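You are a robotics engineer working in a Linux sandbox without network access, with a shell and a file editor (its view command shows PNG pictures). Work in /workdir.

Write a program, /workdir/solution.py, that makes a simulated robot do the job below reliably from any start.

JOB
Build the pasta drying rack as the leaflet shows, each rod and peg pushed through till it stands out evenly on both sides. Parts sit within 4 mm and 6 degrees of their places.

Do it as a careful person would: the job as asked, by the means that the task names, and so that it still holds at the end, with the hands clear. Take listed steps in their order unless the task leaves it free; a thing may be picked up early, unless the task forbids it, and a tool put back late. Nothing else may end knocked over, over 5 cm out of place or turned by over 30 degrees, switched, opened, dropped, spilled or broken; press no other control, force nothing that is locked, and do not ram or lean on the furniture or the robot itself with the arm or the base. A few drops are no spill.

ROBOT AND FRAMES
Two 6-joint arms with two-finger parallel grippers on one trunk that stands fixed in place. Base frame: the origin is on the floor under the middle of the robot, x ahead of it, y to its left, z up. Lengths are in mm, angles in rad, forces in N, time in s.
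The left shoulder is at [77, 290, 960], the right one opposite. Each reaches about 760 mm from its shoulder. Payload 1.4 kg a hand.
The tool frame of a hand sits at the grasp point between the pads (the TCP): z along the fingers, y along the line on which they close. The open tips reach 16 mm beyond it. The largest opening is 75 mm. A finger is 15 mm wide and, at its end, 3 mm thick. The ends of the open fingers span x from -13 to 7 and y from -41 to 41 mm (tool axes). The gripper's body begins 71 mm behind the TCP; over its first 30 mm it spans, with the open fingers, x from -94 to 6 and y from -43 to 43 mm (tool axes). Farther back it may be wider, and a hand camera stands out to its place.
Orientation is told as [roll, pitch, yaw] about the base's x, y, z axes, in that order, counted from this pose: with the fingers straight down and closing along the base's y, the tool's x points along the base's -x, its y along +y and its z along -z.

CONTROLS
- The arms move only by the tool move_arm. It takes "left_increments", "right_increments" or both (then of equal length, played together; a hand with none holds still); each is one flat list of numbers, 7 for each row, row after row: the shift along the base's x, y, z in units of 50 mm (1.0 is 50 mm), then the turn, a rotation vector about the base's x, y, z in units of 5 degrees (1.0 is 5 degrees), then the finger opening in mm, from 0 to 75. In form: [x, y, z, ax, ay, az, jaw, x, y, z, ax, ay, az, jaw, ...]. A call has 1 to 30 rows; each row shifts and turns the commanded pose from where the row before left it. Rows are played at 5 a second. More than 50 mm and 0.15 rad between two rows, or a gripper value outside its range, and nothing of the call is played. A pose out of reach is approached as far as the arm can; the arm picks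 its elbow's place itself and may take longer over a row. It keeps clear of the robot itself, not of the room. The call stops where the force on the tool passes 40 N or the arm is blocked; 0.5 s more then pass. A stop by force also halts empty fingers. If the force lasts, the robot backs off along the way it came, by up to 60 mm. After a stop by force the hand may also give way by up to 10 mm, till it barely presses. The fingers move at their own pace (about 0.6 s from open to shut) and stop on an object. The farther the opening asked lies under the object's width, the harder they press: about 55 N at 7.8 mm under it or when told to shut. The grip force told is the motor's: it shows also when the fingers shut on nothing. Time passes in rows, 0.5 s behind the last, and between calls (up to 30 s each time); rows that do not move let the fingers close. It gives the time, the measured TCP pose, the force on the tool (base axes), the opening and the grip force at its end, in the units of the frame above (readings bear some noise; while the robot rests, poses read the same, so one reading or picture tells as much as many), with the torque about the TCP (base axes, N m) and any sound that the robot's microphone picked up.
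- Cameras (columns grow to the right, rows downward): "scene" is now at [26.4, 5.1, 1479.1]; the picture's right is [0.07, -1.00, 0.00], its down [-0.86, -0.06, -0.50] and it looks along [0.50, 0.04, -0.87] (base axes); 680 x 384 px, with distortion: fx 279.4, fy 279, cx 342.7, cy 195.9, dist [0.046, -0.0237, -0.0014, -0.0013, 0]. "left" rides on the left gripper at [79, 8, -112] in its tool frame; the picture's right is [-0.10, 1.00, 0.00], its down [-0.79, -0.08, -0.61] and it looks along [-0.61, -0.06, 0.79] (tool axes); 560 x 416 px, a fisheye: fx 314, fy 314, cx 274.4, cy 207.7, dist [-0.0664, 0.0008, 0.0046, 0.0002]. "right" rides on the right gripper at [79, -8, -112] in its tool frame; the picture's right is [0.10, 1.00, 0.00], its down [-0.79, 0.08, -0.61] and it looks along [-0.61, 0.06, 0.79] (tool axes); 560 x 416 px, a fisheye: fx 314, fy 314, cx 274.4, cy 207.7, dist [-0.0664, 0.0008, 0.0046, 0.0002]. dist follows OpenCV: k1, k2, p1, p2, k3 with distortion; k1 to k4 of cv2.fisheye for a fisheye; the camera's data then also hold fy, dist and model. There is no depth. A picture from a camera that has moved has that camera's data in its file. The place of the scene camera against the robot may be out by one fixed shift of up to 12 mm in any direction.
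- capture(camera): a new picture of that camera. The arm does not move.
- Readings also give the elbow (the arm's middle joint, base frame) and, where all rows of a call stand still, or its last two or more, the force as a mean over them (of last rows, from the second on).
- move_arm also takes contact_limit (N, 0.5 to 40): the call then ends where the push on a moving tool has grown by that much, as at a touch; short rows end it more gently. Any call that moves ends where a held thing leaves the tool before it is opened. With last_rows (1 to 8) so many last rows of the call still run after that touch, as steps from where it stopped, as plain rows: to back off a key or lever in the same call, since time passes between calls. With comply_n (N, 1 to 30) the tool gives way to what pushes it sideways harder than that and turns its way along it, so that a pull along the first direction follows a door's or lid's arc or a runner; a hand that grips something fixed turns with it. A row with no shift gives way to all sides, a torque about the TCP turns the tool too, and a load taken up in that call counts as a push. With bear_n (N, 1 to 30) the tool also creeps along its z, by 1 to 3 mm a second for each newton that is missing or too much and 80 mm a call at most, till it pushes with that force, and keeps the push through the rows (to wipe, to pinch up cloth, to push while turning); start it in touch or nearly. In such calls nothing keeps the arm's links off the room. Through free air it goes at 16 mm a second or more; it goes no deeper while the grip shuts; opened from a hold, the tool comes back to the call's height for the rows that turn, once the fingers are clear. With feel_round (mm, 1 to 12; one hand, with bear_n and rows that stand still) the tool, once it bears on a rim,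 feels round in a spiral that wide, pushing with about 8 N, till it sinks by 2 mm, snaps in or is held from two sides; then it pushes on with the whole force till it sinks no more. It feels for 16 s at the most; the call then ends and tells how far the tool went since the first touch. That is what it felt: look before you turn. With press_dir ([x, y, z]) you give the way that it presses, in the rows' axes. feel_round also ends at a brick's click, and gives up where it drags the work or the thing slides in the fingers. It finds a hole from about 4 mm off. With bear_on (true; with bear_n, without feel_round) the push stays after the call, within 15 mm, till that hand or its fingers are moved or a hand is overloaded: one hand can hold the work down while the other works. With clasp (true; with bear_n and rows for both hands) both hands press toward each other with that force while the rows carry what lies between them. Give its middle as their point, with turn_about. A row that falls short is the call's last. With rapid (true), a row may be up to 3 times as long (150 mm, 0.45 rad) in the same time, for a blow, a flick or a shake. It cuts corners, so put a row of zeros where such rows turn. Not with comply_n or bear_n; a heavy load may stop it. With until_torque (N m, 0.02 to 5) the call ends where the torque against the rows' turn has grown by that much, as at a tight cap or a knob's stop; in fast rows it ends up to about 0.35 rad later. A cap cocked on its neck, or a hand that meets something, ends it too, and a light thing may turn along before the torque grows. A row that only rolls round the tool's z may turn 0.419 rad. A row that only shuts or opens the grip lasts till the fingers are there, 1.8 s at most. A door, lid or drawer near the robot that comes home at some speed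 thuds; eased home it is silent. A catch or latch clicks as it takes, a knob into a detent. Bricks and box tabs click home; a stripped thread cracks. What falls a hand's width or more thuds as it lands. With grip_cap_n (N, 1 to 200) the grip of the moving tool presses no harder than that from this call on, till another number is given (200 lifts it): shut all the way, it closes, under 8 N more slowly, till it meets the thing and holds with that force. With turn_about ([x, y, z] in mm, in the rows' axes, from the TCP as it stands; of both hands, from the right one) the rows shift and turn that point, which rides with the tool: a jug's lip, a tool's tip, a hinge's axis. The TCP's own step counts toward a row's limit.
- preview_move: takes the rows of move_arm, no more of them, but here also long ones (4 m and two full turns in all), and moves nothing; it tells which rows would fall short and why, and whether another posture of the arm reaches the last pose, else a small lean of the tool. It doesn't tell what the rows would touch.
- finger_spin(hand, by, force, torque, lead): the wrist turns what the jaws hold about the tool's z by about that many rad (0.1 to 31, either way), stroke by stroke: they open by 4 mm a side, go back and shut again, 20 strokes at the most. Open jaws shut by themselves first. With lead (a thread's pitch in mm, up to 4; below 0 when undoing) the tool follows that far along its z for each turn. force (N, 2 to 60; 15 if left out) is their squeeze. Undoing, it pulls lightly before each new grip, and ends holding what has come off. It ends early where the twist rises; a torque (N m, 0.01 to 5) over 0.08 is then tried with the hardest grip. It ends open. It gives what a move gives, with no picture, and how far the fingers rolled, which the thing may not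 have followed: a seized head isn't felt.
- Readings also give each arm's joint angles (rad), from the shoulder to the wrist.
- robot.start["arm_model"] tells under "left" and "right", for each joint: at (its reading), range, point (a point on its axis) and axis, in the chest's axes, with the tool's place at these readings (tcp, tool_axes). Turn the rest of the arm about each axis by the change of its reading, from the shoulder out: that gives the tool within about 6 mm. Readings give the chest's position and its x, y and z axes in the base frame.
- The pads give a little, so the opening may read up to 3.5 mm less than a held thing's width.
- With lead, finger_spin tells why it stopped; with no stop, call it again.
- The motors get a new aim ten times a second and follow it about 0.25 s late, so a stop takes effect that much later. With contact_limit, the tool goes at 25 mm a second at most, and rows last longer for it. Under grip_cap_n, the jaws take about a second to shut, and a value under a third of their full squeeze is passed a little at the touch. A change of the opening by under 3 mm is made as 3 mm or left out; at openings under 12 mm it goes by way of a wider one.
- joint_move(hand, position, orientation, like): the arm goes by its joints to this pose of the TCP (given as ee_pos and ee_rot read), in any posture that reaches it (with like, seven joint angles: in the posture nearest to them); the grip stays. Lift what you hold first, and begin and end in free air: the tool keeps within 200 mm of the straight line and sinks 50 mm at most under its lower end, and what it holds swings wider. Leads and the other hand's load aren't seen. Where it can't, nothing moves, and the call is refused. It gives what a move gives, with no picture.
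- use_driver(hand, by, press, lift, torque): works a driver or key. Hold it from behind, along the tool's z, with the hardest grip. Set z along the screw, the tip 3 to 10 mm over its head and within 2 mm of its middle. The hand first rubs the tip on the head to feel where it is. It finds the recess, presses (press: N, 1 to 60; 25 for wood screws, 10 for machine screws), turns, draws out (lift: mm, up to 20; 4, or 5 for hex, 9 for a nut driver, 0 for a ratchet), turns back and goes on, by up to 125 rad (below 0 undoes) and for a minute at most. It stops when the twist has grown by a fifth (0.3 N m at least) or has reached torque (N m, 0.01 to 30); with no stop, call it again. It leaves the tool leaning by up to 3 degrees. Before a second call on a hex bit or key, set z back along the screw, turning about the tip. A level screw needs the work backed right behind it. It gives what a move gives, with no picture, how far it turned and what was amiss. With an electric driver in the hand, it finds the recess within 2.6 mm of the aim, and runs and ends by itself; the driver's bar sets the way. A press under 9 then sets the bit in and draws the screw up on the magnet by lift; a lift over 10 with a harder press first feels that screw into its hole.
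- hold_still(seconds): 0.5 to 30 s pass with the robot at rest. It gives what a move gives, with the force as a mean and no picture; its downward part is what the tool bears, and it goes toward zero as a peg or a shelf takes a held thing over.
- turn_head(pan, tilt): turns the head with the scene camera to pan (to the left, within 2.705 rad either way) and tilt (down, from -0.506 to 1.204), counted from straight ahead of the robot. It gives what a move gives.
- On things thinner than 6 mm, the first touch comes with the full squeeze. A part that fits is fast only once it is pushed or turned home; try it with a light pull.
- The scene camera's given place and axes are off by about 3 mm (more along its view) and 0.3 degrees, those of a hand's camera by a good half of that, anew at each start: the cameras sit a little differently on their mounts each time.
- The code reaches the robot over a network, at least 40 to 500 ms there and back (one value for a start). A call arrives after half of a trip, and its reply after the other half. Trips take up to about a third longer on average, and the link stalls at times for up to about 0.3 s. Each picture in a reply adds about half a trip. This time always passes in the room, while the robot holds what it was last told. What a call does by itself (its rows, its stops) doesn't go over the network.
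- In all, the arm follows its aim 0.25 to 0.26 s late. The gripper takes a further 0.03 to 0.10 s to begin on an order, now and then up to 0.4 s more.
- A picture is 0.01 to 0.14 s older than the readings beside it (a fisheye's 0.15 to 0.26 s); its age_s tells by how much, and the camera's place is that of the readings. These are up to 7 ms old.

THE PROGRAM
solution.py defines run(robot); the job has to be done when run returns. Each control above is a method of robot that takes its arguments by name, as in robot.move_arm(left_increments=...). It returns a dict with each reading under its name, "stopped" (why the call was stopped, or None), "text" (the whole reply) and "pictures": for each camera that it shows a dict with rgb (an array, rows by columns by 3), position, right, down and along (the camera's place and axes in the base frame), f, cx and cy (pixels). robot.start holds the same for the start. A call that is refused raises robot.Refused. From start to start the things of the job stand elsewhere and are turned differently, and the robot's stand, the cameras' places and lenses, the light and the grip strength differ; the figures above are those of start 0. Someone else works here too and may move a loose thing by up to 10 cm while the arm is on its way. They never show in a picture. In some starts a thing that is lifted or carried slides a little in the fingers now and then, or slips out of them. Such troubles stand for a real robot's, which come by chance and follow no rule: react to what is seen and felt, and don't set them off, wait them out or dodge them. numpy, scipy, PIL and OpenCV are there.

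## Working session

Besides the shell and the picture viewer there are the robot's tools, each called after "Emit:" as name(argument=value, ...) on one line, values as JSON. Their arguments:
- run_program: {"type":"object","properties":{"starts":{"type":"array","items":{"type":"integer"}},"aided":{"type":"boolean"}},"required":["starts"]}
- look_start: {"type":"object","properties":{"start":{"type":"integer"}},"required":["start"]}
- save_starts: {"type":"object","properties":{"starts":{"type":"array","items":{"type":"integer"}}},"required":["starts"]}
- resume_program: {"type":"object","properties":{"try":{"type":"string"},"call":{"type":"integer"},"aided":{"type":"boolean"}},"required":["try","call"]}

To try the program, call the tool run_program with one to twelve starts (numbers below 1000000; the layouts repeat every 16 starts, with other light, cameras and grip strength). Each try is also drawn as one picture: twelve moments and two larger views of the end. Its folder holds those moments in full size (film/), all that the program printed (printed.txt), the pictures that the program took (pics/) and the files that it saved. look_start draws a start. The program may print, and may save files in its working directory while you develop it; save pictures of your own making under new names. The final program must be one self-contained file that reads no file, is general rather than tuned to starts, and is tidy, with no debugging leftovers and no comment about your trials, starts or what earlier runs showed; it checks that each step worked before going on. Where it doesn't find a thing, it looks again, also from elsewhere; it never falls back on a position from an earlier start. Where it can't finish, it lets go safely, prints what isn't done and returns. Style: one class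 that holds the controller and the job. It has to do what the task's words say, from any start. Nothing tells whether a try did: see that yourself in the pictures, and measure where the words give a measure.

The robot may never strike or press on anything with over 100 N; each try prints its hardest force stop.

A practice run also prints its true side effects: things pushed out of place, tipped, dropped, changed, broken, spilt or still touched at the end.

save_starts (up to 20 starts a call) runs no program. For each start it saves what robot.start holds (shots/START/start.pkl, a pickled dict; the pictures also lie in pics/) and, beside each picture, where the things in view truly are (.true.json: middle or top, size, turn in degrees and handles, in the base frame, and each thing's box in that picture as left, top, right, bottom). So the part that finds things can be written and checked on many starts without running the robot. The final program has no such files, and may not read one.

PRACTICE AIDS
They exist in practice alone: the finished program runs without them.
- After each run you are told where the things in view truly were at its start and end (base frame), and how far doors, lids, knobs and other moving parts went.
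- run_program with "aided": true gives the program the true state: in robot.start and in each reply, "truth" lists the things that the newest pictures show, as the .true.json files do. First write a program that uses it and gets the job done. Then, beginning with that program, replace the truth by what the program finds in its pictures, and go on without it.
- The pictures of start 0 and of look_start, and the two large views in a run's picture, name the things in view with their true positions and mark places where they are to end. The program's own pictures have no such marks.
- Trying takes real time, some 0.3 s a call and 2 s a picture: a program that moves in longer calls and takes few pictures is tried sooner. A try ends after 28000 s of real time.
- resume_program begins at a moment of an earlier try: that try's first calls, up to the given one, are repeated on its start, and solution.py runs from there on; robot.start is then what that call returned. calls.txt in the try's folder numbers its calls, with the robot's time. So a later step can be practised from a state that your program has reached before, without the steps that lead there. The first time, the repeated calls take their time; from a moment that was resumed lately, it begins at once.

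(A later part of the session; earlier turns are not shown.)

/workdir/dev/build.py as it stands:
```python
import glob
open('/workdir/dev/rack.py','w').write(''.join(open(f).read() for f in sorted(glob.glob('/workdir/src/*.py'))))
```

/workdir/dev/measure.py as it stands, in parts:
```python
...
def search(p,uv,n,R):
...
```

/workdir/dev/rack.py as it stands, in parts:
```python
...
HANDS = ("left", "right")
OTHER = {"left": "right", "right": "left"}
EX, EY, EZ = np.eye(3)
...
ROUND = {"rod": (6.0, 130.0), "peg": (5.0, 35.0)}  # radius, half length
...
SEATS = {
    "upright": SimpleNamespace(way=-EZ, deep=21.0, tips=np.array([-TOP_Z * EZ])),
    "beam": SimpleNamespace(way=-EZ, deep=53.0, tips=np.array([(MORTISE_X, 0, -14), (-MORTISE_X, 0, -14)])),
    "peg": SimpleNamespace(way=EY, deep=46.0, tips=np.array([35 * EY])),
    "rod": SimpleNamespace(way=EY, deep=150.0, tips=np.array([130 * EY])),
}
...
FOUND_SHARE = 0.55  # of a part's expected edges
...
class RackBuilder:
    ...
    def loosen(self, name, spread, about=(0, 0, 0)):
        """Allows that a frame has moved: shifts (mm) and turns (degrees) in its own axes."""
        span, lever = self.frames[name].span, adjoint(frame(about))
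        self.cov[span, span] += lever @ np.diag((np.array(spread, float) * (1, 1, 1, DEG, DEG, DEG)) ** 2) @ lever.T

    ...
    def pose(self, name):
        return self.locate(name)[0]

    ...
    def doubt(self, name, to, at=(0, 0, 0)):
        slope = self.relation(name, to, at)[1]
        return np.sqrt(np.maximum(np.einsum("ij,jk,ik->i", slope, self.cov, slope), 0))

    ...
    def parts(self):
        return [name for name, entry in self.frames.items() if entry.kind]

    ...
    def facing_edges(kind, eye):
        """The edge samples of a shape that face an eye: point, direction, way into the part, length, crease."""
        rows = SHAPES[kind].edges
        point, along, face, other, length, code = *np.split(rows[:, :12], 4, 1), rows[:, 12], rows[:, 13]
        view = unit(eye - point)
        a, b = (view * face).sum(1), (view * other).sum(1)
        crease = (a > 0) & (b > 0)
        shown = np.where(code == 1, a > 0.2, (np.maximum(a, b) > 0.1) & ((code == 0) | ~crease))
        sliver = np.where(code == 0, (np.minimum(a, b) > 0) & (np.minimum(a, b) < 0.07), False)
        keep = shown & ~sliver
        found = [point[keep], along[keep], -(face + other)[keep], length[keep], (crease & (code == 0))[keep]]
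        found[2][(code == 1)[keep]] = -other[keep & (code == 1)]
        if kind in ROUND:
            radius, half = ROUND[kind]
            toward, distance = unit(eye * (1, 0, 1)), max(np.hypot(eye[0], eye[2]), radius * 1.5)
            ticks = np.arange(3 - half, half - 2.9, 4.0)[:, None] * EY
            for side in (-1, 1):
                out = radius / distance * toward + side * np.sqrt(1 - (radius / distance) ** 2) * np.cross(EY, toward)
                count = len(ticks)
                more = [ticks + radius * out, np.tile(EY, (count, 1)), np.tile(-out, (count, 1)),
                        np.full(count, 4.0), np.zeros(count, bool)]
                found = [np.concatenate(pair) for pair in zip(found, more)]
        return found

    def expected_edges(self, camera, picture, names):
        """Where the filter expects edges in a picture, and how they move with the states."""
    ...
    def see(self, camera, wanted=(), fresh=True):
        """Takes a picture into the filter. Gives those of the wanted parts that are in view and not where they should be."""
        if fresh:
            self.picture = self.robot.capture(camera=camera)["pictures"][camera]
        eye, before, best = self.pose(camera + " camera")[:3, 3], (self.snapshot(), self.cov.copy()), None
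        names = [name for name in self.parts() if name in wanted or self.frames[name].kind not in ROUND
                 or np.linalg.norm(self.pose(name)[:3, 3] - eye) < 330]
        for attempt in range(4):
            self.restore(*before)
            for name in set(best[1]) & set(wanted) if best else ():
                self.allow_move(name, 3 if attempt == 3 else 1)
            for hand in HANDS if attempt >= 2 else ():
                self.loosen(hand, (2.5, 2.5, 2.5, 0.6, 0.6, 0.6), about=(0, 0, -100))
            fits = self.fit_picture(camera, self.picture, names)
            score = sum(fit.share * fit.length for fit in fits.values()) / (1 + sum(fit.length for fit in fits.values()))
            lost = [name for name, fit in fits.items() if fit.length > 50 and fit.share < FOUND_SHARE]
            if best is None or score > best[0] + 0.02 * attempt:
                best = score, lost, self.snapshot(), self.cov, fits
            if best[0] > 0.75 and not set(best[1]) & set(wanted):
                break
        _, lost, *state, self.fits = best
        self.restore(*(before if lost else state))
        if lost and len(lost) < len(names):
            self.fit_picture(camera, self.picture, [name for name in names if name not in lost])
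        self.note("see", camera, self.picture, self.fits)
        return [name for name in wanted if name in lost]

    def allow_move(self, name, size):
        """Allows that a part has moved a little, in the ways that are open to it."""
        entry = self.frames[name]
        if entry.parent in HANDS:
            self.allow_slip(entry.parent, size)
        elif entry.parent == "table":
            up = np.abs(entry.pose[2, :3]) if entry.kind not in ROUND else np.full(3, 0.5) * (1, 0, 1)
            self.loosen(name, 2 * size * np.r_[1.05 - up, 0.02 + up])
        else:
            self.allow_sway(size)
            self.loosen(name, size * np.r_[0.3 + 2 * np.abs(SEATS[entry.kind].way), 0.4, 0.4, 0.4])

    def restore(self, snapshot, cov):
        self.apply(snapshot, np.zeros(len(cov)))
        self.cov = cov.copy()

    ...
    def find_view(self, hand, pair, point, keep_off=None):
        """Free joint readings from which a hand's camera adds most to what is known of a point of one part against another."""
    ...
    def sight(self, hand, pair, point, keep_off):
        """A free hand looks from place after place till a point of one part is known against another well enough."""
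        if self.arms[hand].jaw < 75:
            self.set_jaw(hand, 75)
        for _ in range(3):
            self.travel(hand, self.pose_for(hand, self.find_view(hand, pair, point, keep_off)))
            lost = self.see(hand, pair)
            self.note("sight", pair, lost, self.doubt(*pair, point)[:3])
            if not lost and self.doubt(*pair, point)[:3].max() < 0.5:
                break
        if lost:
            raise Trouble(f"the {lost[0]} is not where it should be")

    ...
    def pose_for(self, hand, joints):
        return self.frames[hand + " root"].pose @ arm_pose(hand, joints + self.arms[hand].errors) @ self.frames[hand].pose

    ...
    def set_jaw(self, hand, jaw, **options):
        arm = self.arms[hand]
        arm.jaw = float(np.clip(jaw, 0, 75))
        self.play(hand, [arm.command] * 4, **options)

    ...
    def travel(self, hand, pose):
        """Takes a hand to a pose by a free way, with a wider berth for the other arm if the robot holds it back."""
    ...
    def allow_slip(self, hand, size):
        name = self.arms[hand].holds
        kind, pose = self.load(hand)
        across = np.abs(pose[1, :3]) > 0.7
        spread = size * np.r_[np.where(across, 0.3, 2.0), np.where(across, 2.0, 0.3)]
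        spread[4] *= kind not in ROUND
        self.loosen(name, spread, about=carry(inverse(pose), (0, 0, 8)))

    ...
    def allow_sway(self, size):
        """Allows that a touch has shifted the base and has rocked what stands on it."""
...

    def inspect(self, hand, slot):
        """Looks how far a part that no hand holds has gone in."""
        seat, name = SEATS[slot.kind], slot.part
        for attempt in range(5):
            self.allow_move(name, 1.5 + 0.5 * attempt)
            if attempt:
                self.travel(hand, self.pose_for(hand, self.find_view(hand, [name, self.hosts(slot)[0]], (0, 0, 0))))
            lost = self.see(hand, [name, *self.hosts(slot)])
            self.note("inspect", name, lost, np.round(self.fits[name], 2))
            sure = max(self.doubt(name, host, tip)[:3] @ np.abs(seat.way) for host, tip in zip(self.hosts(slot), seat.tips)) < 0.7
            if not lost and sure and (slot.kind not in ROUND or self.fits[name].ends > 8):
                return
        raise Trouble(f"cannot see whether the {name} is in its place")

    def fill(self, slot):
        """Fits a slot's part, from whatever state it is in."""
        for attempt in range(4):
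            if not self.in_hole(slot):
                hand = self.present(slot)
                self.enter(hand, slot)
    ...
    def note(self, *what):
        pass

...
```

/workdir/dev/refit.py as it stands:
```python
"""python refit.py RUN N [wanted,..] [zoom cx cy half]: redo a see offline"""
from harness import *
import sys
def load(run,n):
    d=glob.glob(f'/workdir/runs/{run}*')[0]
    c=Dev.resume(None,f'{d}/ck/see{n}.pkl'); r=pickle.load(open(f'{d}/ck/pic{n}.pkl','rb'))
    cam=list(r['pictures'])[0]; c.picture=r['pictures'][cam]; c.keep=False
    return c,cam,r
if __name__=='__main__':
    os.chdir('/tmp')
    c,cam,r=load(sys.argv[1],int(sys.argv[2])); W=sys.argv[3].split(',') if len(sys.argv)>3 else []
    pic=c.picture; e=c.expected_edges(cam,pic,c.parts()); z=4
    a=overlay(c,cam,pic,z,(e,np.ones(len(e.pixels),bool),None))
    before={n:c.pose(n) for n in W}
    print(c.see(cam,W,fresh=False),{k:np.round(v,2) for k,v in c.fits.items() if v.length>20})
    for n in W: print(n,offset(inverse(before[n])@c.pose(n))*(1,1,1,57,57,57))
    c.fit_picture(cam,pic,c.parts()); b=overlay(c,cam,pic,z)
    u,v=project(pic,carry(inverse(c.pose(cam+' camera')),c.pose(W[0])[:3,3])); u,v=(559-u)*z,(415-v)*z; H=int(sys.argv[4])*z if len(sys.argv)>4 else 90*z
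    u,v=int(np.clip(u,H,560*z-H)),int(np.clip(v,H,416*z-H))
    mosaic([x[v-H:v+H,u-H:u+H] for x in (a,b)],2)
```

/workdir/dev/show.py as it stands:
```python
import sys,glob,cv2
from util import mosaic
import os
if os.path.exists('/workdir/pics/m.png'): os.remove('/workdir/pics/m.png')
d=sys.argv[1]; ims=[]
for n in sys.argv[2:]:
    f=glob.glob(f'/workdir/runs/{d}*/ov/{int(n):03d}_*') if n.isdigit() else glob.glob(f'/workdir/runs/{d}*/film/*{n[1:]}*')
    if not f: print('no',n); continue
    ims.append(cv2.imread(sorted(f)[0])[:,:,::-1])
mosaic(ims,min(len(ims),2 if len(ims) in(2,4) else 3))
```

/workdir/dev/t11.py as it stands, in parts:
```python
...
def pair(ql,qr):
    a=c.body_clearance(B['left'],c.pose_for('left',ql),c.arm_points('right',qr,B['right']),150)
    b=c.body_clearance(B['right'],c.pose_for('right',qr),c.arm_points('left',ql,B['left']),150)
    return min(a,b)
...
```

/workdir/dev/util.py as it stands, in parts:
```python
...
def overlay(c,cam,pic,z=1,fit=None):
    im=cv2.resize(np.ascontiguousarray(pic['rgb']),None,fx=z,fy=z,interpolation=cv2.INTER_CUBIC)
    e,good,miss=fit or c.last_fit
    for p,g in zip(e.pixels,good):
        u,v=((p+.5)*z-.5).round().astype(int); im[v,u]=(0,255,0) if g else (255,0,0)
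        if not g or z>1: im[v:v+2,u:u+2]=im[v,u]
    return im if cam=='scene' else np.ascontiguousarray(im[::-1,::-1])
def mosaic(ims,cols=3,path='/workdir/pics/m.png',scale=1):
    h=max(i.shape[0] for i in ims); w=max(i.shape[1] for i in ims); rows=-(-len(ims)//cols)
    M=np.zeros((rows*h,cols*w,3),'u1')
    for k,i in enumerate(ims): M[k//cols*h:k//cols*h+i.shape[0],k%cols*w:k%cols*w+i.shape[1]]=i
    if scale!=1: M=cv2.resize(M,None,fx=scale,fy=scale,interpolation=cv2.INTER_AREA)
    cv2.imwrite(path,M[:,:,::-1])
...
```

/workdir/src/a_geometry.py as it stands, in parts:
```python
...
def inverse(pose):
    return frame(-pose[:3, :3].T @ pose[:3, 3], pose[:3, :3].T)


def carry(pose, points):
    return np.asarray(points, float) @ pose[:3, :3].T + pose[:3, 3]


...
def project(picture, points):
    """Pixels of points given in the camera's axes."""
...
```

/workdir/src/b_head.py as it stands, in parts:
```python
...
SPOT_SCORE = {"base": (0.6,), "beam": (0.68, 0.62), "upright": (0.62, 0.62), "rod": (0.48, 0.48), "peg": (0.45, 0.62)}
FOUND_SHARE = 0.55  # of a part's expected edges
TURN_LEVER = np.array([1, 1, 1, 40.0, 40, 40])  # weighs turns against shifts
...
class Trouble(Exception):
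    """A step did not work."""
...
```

View /workdir/pics/m.png

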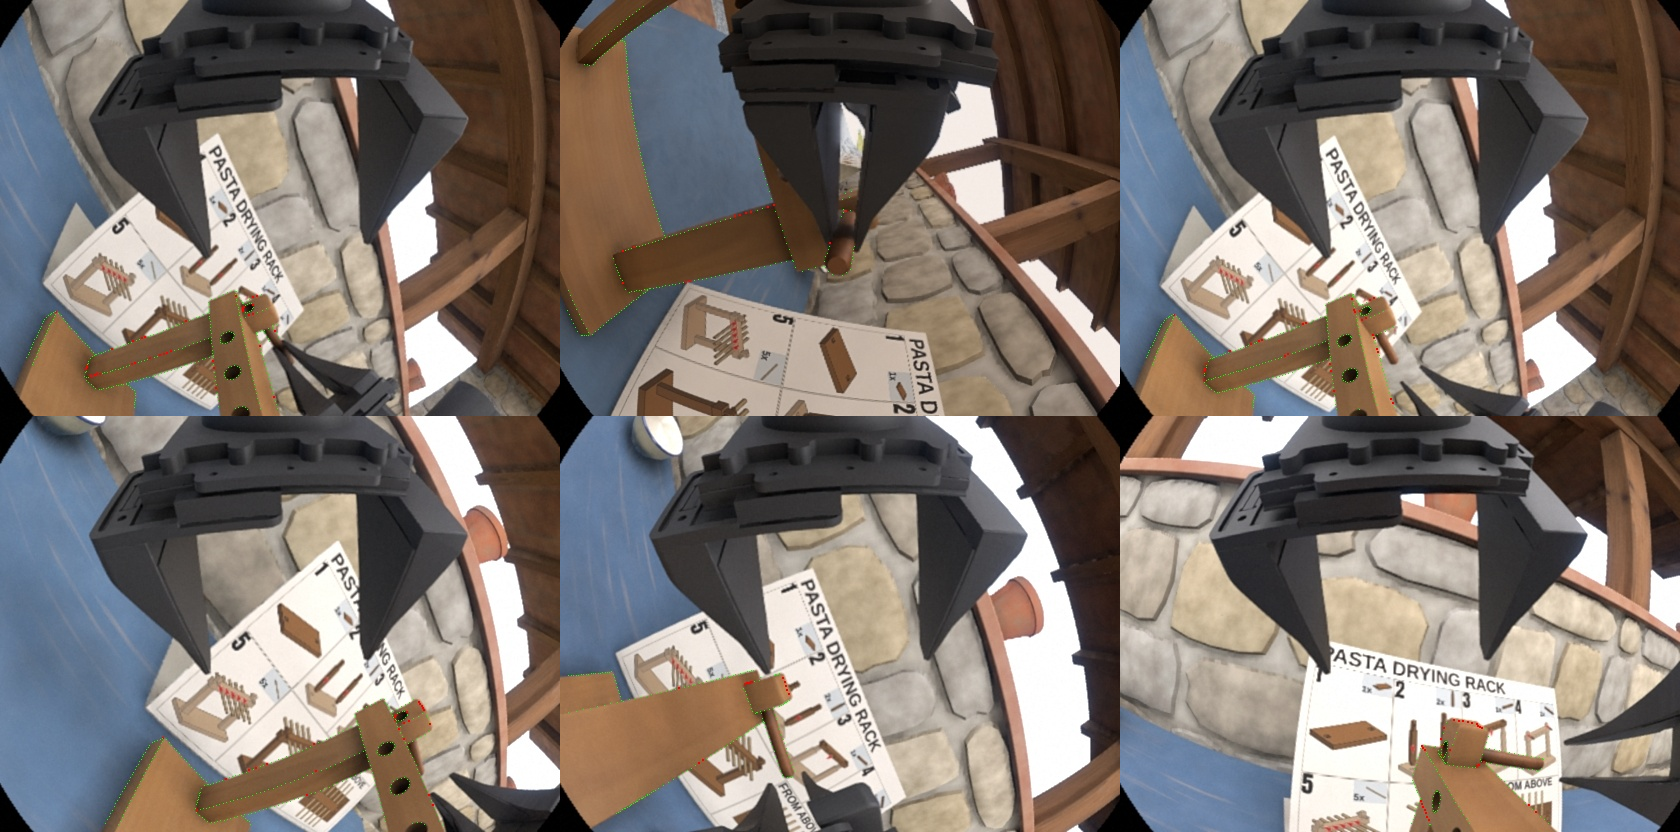

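```bash
cd /workdir && cat > dev/ed.py <<'EOF'
A,B,C,DS,D,E,F,G,H=['/workdir/src/'+n+'.py' for n in 'a_geometry b_head c_filter d_search d_seeing e_motion f_holding g_fitting h_job'.split()]
def sub(p,a,b):
    s=open(p).read(); assert s.count(a)==1,(p,s.count(a),a); open(p,'w').write(s.replace(a,b))
def method(p,name,text):
    """replace a whole method"""
    import re
    s=open(p).read(); a=s.index(f'    def {name}('); m=re.search(r'\n\n    (def |@|# ---)',s[a:]); b=a+m.start()+1 if m else len(s)
    open(p,'w').write(s[:a]+text.strip('\n')+'\n'+s[b:])
EOF
cd dev && python - <<'EOF'
from ed import *
method(D,'allow_move','''
    def allow_move(self, name, size):
        """Allows that a part has moved a little, in the ways that are open to it."""
        entry = self.frames[name]
        if entry.parent in HANDS:
            self.allow_slip(entry.parent, size)
        elif entry.parent == "table":
            up = np.abs(entry.pose[2, :3]) if entry.kind not in ROUND else np.full(3, 0.5) * (1, 0, 1)
            self.loosen(name, 2 * size * np.r_[1.05 - up, 0.02 + up])
        else:
            self.allow_sway(size)
            sag = {"peg": 2.0, "rod": 0.7}.get(entry.kind, 0.4)
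            hole = inverse(entry.pose)[1, 3] * EY * (entry.kind in ROUND)
            self.loosen(name, size * np.r_[0.3 + 2 * np.abs(SEATS[entry.kind].way), sag, 0.4, sag], about=hole)
''')
sub(D,"if not lost and self.doubt(*pair, point)[:3].max() < 0.5:","if not lost and (self.doubt(*pair, point)[:3] < 0.5 + 0.5 * EY * (self.frames[pair[0]].kind in ROUND)).all():")
method(G,'inspect','''
    def inspect(self, hand, slot):
        """Looks how far a part that no hand holds has gone in: from where the hands are, then from other places."""
        seat, name, hosts, ends = SEATS[slot.kind], slot.part, self.hosts(slot), 0.0
        self.allow_move(name, 1.5)
        for attempt, camera in enumerate([OTHER[hand], hand, hand, OTHER[hand], hand, OTHER[hand]]):
            if attempt > 1:
                self.set_jaw(camera, 75)
                self.travel(camera, self.pose_for(camera, self.find_view(camera, [name, hosts[0]], (0, 0, 0))))
            lost = self.see(camera, [name, *hosts])
            self.note("inspect", name, lost, np.round(self.fits[name], 2))
            if lost:
                self.allow_move(name, 2)
            ends = 0.0 if lost else ends + self.fits[name].ends
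            sure = max(self.doubt(name, host, tip)[:3] @ np.abs(seat.way) for host, tip in zip(hosts, seat.tips)) < 0.7
            if attempt and not lost and sure and (slot.kind not in ROUND or ends > 8):
                return
        raise Trouble(f"cannot see whether the {name} is in its place")
''')
EOF
python build.py 2>/dev/null || (cd .. && python dev/build.py); python - <<'EOF'
from refit import *
import os
os.chdir('/tmp')
c,cam,r=load('022',194); c.see(cam,['peg 0'],fresh=False); z=8
im=overlay(c,cam,c.picture,z); a=cv2.resize(np.ascontiguousarray(c.picture['rgb'][::-1,::-1]),None,fx=z,fy=z,interpolation=cv2.INTER_CUBIC)
mosaic([x[290*z:380*z,300*z:400*z] for x in(a,im)],2)
EOF
```

```text
(no output)
```

Emit:
resume_program(try="017_start0", call=156, aided=true)

```text
start 0: the program ran to its end; ended at 359 s after 6 calls; force stops 0; side effects: none; picture: runs/023_start0/film.png
truly, at the start (base frame, mm): rack base middle [559.0, 46.0, 751.0], turned -95.0 degrees; top beam middle [587.0, 208.0, 754.0], turned -92.0 degrees; upright middle [537.0, 305.0, 751.0], turned 6.0 degrees; locking peg middle [613.0, -128.0, 761.0], turned -89.0 degrees; upright middle [534.0, 408.0, 751.0], turned 20.0 degrees; locking peg middle [653.0, -128.0, 761.0], turned -89.0 degrees; drying rod middle [356.0, -257.0, 762.0], turned -93.0 degrees; drying rod middle [394.0, -259.0, 762.0], turned -93.0 degrees; drying rod middle [432.0, -261.0, 762.0], turned -93.0 degrees; drying rod middle [470.0, -263.0, 762.0], turned -93.0 degrees; drying rod middle [508.0, -265.0, 762.0], turned -93.0 degrees; rod rest middle [432.0, -261.0, 751.0], turned -93.0 degrees
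truly, at the end (base frame, mm): rack base middle [559.0, 46.0, 751.0], turned -95.0 degrees; top beam middle [559.0, 46.0, 946.0], turned -95.0 degrees; upright middle [447.0, 56.0, 864.0], turned -95.0 degrees; locking peg middle [613.0, -128.0, 761.0], turned -89.0 degrees; upright middle [670.0, 37.0, 864.0], turned -95.0 degrees; locking peg middle [653.0, -128.0, 761.0], turned -89.0 degrees; drying rod middle [356.0, -257.0, 762.0], turned -93.0 degrees; drying rod middle [394.0, -259.0, 762.0], turned -93.0 degrees; drying rod middle [432.0, -261.0, 762.0], turned -93.0 degrees; drying rod middle [470.0, -263.0, 762.0], turned -93.0 degrees; drying rod middle [508.0, -265.0, 762.0], turned -93.0 degrees; peg rest middle [633.0, -128.0, 750.0], turned -89.0 degrees; rod rest middle [432.0, -261.0, 751.0], turned -93.0 degrees; leaflet middle [855.0, -62.0, 873.0], turned -83.0 degrees
[156] tip peg 0 [ -45.7  -126.57 -206.21] [ 0.3  -0.01  5.26] [1.96 1.83 1.59]
[159] see right bae:0.99/542 up0:0.56/108 ro4:0.80/73 pe0:0.54/138 pe1:0.78/140
TROUBLE the peg 0 is not where it was 75.0 [[  0.    -1.     0.     0.46]
 [ -0.77   0.     0.64 -40.27]
 [ -0.64  -0.    -0.77  49.  ]
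 [  0.     0.     0.     1.  ]]
[161] see right bae:1.00/542 up0:0.56/108 ro4:0.80/73 pe0:0.64/135 pe1:0.73/140
real 10 s
```

View /workdir/pics/m.png

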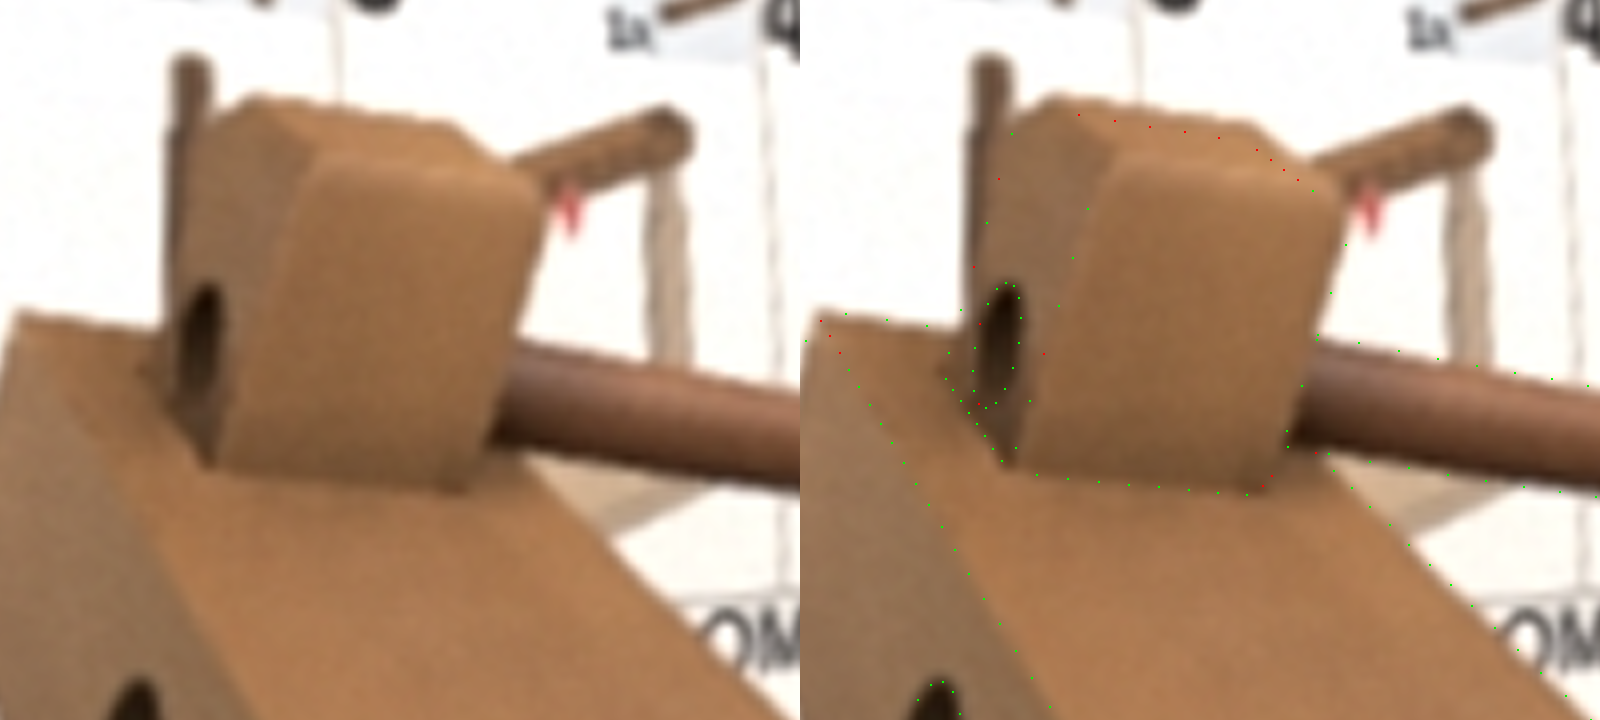

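```bash
cd /workdir/dev && python refit.py 023 159 "peg 0" 70
```

```text
[158] see right bae:0.99/542 up0:0.56/108 ro4:0.80/73 pe0:0.54/138 pe1:0.78/140
['peg 0'] {'base': array([  0.99, 541.84,   0.  ]), 'upright 0': array([  0.56, 108.24,   0.  ]), 'rod 0': array([  0.89, 316.78,  18.13]), 'rod 1': array([ 0.89, 30.48,  4.87]), 'rod 2': array([  0.95, 217.45,  19.07]), 'rod 3': array([  0.93, 131.06,  10.5 ]), 'rod 4': array([ 0.8 , 72.88,  6.33]), 'peg 0': array([  0.54, 138.39,   6.72]), 'peg 1': array([  0.78, 140.39,  13.36])}
peg 0 [-0.15 -0.08  0.04 -0.01  0.   -0.02]
```

View /workdir/pics/m.png

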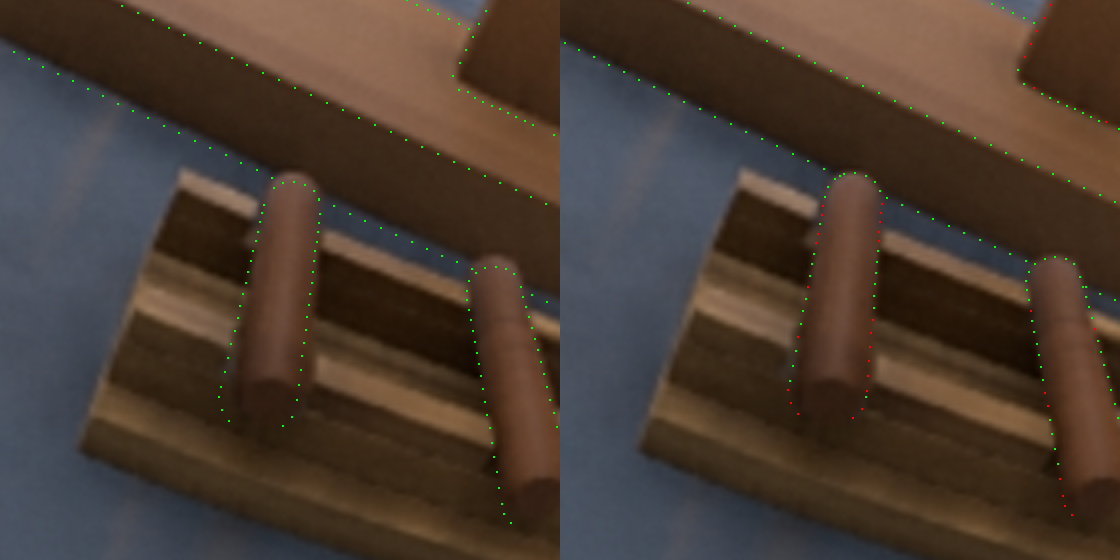

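```bash
cd /workdir/dev && python - <<'EOF'
from ed import *
sub(C,"crease = (a > 0) & (b > 0)","crease = np.minimum(a, b) > 0.1 * (code == 2)")
sub(B,"FOUND_SHARE = 0.55  # of a part's expected edges","FOUND_SHARE = {\"base\": 0.55, \"beam\": 0.55, \"upright\": 0.55, \"rod\": 0.55, \"peg\": 0.45}  # of the expected edges")
sub(D,"fit.share < FOUND_SHARE]","fit.share < FOUND_SHARE[self.frames[name].kind]]")
EOF
cd .. && python dev/build.py; cd dev; python refit.py 023 159 "peg 0" 70 | head -1
```

```text
[158] see right bae:0.99/542 up0:0.56/108 pe0:0.56/138 pe1:0.79/143
```

Emit:
resume_program(try="017_start0", call=156, aided=true)

```text
start 0: the program ran to its end; ended at 476 s after 59 calls; force stops 0; side effects: stendi peg is still touched; picture: runs/024_start0/film.png
truly, at the start (base frame, mm): rack base middle [559.0, 46.0, 751.0], turned -95.0 degrees; top beam middle [587.0, 208.0, 754.0], turned -92.0 degrees; upright middle [537.0, 305.0, 751.0], turned 6.0 degrees; locking peg middle [613.0, -128.0, 761.0], turned -89.0 degrees; upright middle [534.0, 408.0, 751.0], turned 20.0 degrees; locking peg middle [653.0, -128.0, 761.0], turned -89.0 degrees; drying rod middle [356.0, -257.0, 762.0], turned -93.0 degrees; drying rod middle [394.0, -259.0, 762.0], turned -93.0 degrees; drying rod middle [432.0, -261.0, 762.0], turned -93.0 degrees; drying rod middle [470.0, -263.0, 762.0], turned -93.0 degrees; drying rod middle [508.0, -265.0, 762.0], turned -93.0 degrees; rod rest middle [432.0, -261.0, 751.0], turned -93.0 degrees
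truly, at the end (base frame, mm): rack base middle [559.0, 46.0, 751.0], turned -95.0 degrees; top beam middle [559.0, 46.0, 946.0], turned -95.0 degrees; upright middle [447.0, 55.0, 864.0], turned -95.0 degrees; locking peg middle [671.0, 2.0, 963.0], turned -88.0 degrees; upright middle [671.0, 37.0, 864.0], turned -94.0 degrees; locking peg middle [652.0, -128.0, 761.0], turned -89.0 degrees; drying rod middle [356.0, -257.0, 762.0], turned -93.0 degrees; drying rod middle [394.0, -259.0, 762.0], turned -93.0 degrees; drying rod middle [432.0, -261.0, 762.0], turned -93.0 degrees; drying rod middle [470.0, -263.0, 762.0], turned -93.0 degrees; drying rod middle [508.0, -265.0, 762.0], turned -93.0 degrees; leaflet middle [855.0, -62.0, 873.0], turned -83.0 degrees; peg rest middle [632.0, -128.0, 750.0], turned -89.0 degrees; rod rest middle [432.0, -261.0, 751.0], turned -93.0 degrees
[156] tip peg 0 [ -45.7  -126.57 -206.21] [ 0.3  -0.01  5.26] [1.96 1.83 1.59]
[159] see right bae:1.00/542 up0:0.49/108 pe0:0.54/136 pe1:0.72/143
[162] grasp peg 0 25 [ 0.25  0.83 -0.3  -0.   -0.    0.  ]
[163] grasp peg 0 0 [-0.41  1.53  0.56 -0.   -0.   -0.  ]
[164] closed peg 0 8.5 54.7
[170] sight ['peg 0', 'upright 0'] [] [0.35 0.76 0.46]
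[173] tip peg 0 [ 5.87 -3.85  2.11] [ 0.36 -0.6  -0.6 ] [0.3  0.78 0.34]
[176] tip peg 0 [-0.76  0.85 -0.64] [-0.24  0.07 -0.09] [0.26 0.77 0.33]
[179] tip peg 0 [-0.05 12.14 -0.55] [-0.07  0.17 -0.12] [0.29 0.89 0.62]
[179] tip peg 0 [-0.05 12.14 -0.55] [-0.07  0.17 -0.12] [0.29 0.89 0.62]
[182] inspect peg 0 [] [  0.81 116.98   6.97]
[183] inspect peg 0 [] [  0.82  75.47 -12.17]
[186] inspect peg 0 [] [ 0.92 90.7  10.61]
[190] see right up0:0.97/797 pe1:0.46/61
[190] inspect peg 0 [] [  0.92 170.43  -1.65]
[193] inspect peg 0 [] [  0.97 120.6   14.55]
[193] tip peg 0 [ 0.72 12.35 -0.26] [ 2.08 -0.01 -4.73] [0.24 0.38 0.5 ]
[193] tip peg 0 [ 0.72 12.35 -0.26] [ 2.08 -0.01 -4.73] [0.24 0.38 0.5 ]
[193] tip peg 0 [ 0.72 12.35 -0.26] [ 2.08 -0.01 -4.73] [0.24 0.38 0.5 ]
[202] grasp peg 0 25 [-1.79  0.94 -0.51 -0.   -0.   -0.  ]
[203] grasp peg 0 0 [ 1.26 -2.95 -0.69  0.   -0.    0.  ]
[204] grasp peg 0 0 [-0.92  2.25  0.15 -0.   -0.   -0.  ]
[205] grasp peg 0 0 [ 0.61 -0.98  0.66  0.    0.   -0.  ]
[206] closed peg 0 8.5 55.5
[206] tip peg 0 [ 1.77 12.21 -0.39] [ 1.48 -0.03 -4.9 ] [1.32 2.38 3.36]
[208] sight ['peg 0', 'upright 0'] [] [1.3  2.37 1.11]
[210] see right up0:0.75/121 up1:0.70/122 pe0:0.50/70
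[210] sight ['peg 0', 'upright 0'] [] [1.29 2.35 0.87]
[212] see right bem:0.93/447 up0:0.69/155 pe0:0.37/81
[212] sight ['peg 0', 'upright 0'] ['peg 0'] [1.29 2.35 0.87]
TROUBLE the peg 0 is not where it should be 74.8 [[  0.11  -0.9   -0.42 132.99]
 [ -0.61  -0.39   0.69  -1.41]
 [ -0.78   0.18  -0.59  44.82]
 [  0.     0.     0.     1.  ]]
[214] see right bem:0.94/448 up0:0.70/152 pe0:0.32/81
[215] see left bem:0.93/587 pe1:0.69/50
real 81 s
```

```bash
cd /workdir/dev && python show.py 024 182 183 186 190 193 199 202 210 212
```

```text
(no output)
```

View /workdir/pics/m.png

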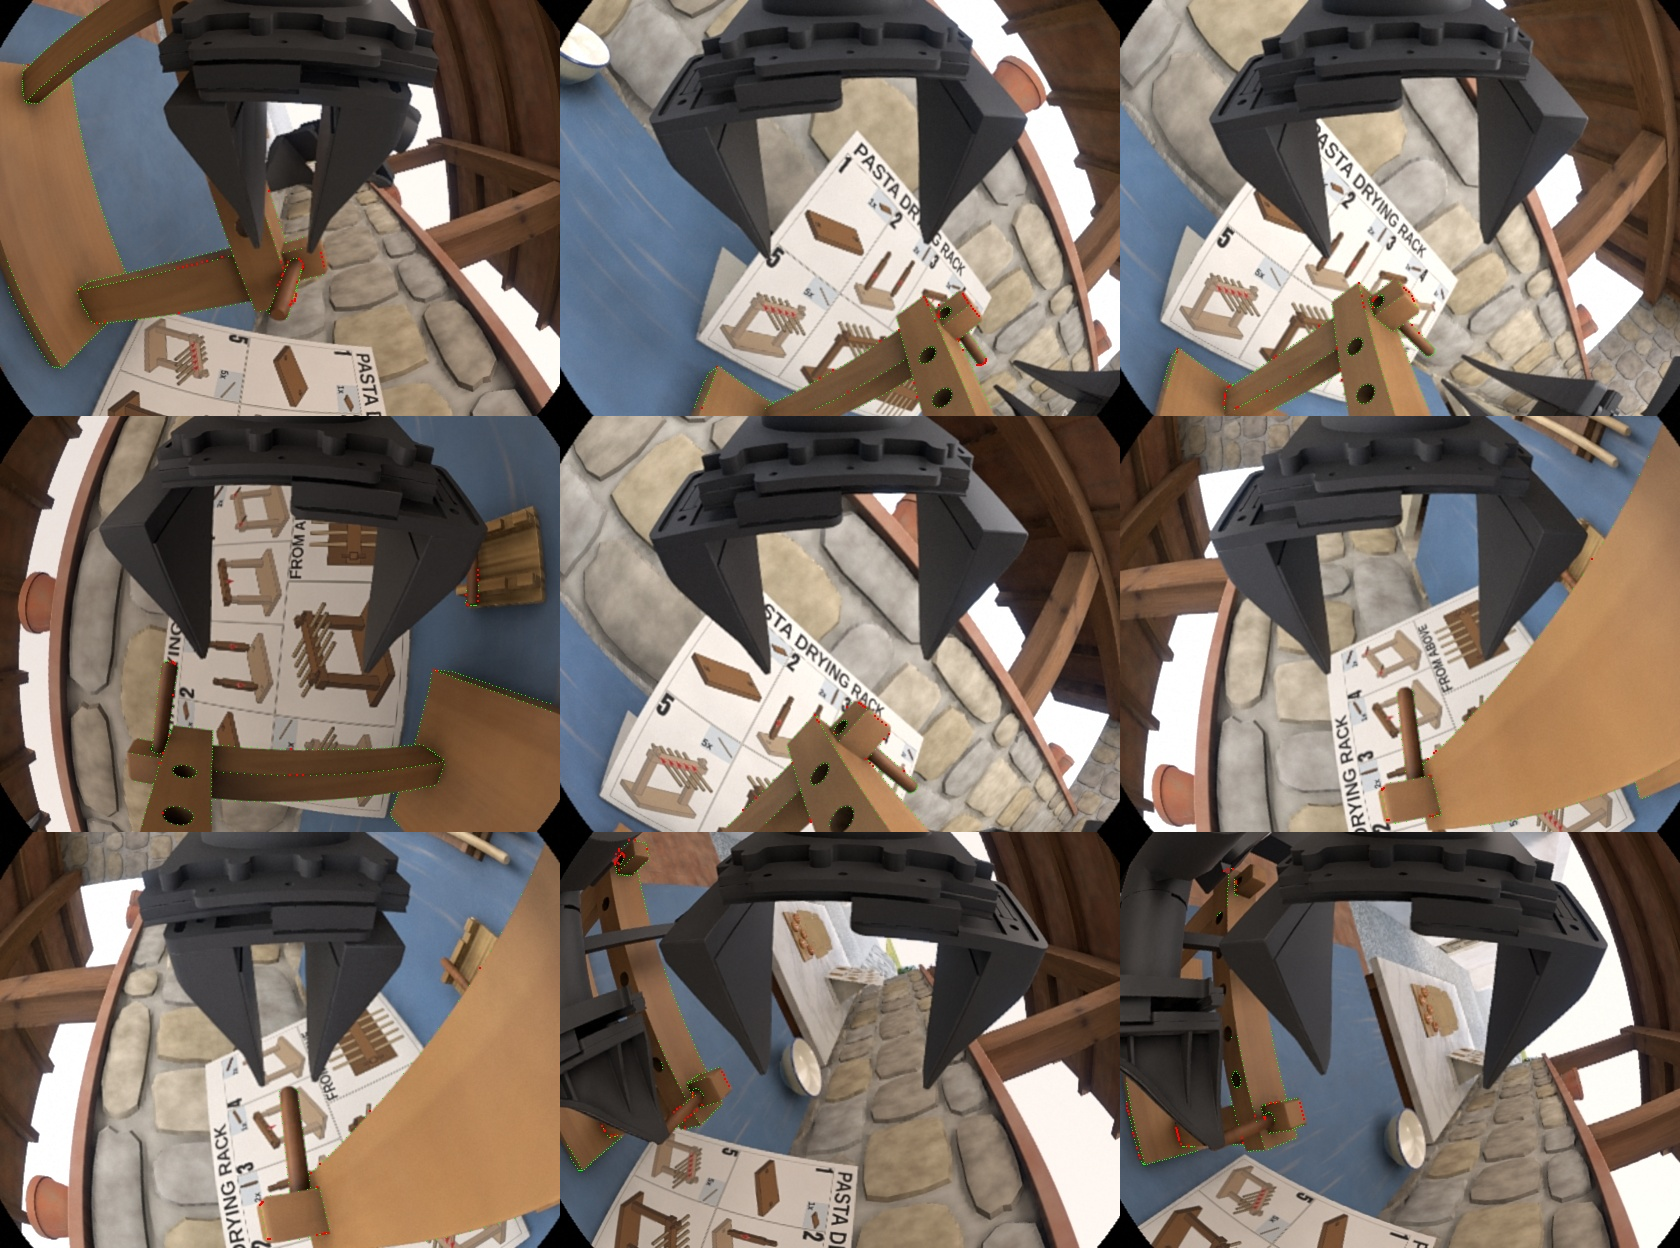

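```bash
cd /workdir/dev && python - <<'EOF'
from refit import *
import os
os.chdir('/tmp')
ims=[]; z=5
for n in (202,215,212):
    c,cam,r=load('024',n); pic=c.picture
    if n==202: c.see(cam,['peg 0'],fresh=False)
    print(n,c.pose('left').round(2)[:3], 'peg',c.pose('peg 0')[:3,1],c.pose('peg 0')[:3,3],c.pose('upright 0')[:3,3], r['left_ee_pos'], r['left_force'])
    print(inverse(c.pose('left'))@c.pose('peg 0'))
    e=c.expected_edges(cam,pic,c.parts()); a=overlay(c,cam,pic,z,(e,np.ones(len(e.pixels),bool),None))
    u,v=project(pic,carry(inverse(c.pose(cam+' camera')),c.pose('peg 0')[:3,3])); u,v=int((559-u)*z),int((415-v)*z); v=min(v,416*z-450)
    ims.append(a[v-450:v+450,max(u-280,0):u+280])
mosaic(ims,3)
EOF
```

```text
Traceback (most recent call last):
  File "<stdin>", line 8, in <module>
KeyError: 'left_ee_pos'
```

```bash
cd /workdir/dev && python - <<'EOF'
from refit import *
import os
os.chdir('/tmp')
ims=[]; z=5
for n in (202,215,212):
    c,cam,r=load('024',n); pic=c.picture; r=c.reading
    if n==202: c.see(cam,['peg 0'],fresh=False)
    print(n,'peg',c.pose('peg 0')[:3,1],c.pose('peg 0')[:3,3],c.pose('upright 0')[:3,3], r['left_ee_pos'], r['left_force'])
    print(c.pose('left')[:3])
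    print((inverse(c.pose('left'))@c.pose('peg 0'))[:3])
    e=c.expected_edges(cam,pic,c.parts()); a=overlay(c,cam,pic,z,(e,np.ones(len(e.pixels),bool),None))
    u,v=project(pic,carry(inverse(c.pose(cam+' camera')),c.pose('peg 0')[:3,3])); u,v=int((559-u)*z),int((415-v)*z); v=min(v,416*z-450)
    ims.append(a[v-450:v+450,max(u-280,0):u+280])
mosaic(ims,3)
EOF
```

```text
202 peg [0.07 0.99 0.08] [672.13   4.16 964.15] [673.95  37.28 862.81] [611.2, -28.8, 995.7] [-3.1, 3.0, 0.2]
[[  0.08   0.17   0.98 636.44]
 [  0.99  -0.09  -0.06 -27.89]
 [  0.08   0.98  -0.17 967.94]]
[[-0.    1.   -0.   34.23]
 [ 1.    0.    0.   -0.82]
 [ 0.   -0.   -1.   33.8 ]]
215 peg [0.09 0.99 0.09] [675.42   3.27 964.88] [673.9   36.7  862.88] [638.1, -29.6, 992.0] [-2.5, 1.6, 0.7]
[[  0.07   0.16   0.98 664.12]
 [  0.99  -0.1   -0.06 -28.33]
 [  0.09   0.98  -0.17 963.58]]
[[-0.    1.    0.01 32.34]
 [ 1.    0.    0.    0.02]
 [-0.    0.01 -1.    9.07]]
212 peg [0.09 0.99 0.09] [675.23   3.37 964.87] [673.73  36.85 862.83] [638.1, -29.6, 992.0] [-2.5, 1.6, 0.7]
[[  0.07   0.16   0.98 663.97]
 [  0.99  -0.1   -0.06 -28.23]
 [  0.09   0.98  -0.17 963.58]]
[[-0.    1.    0.01 32.34]
 [ 1.    0.    0.    0.02]
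 [-0.    0.01 -1.    9.  ]]
```

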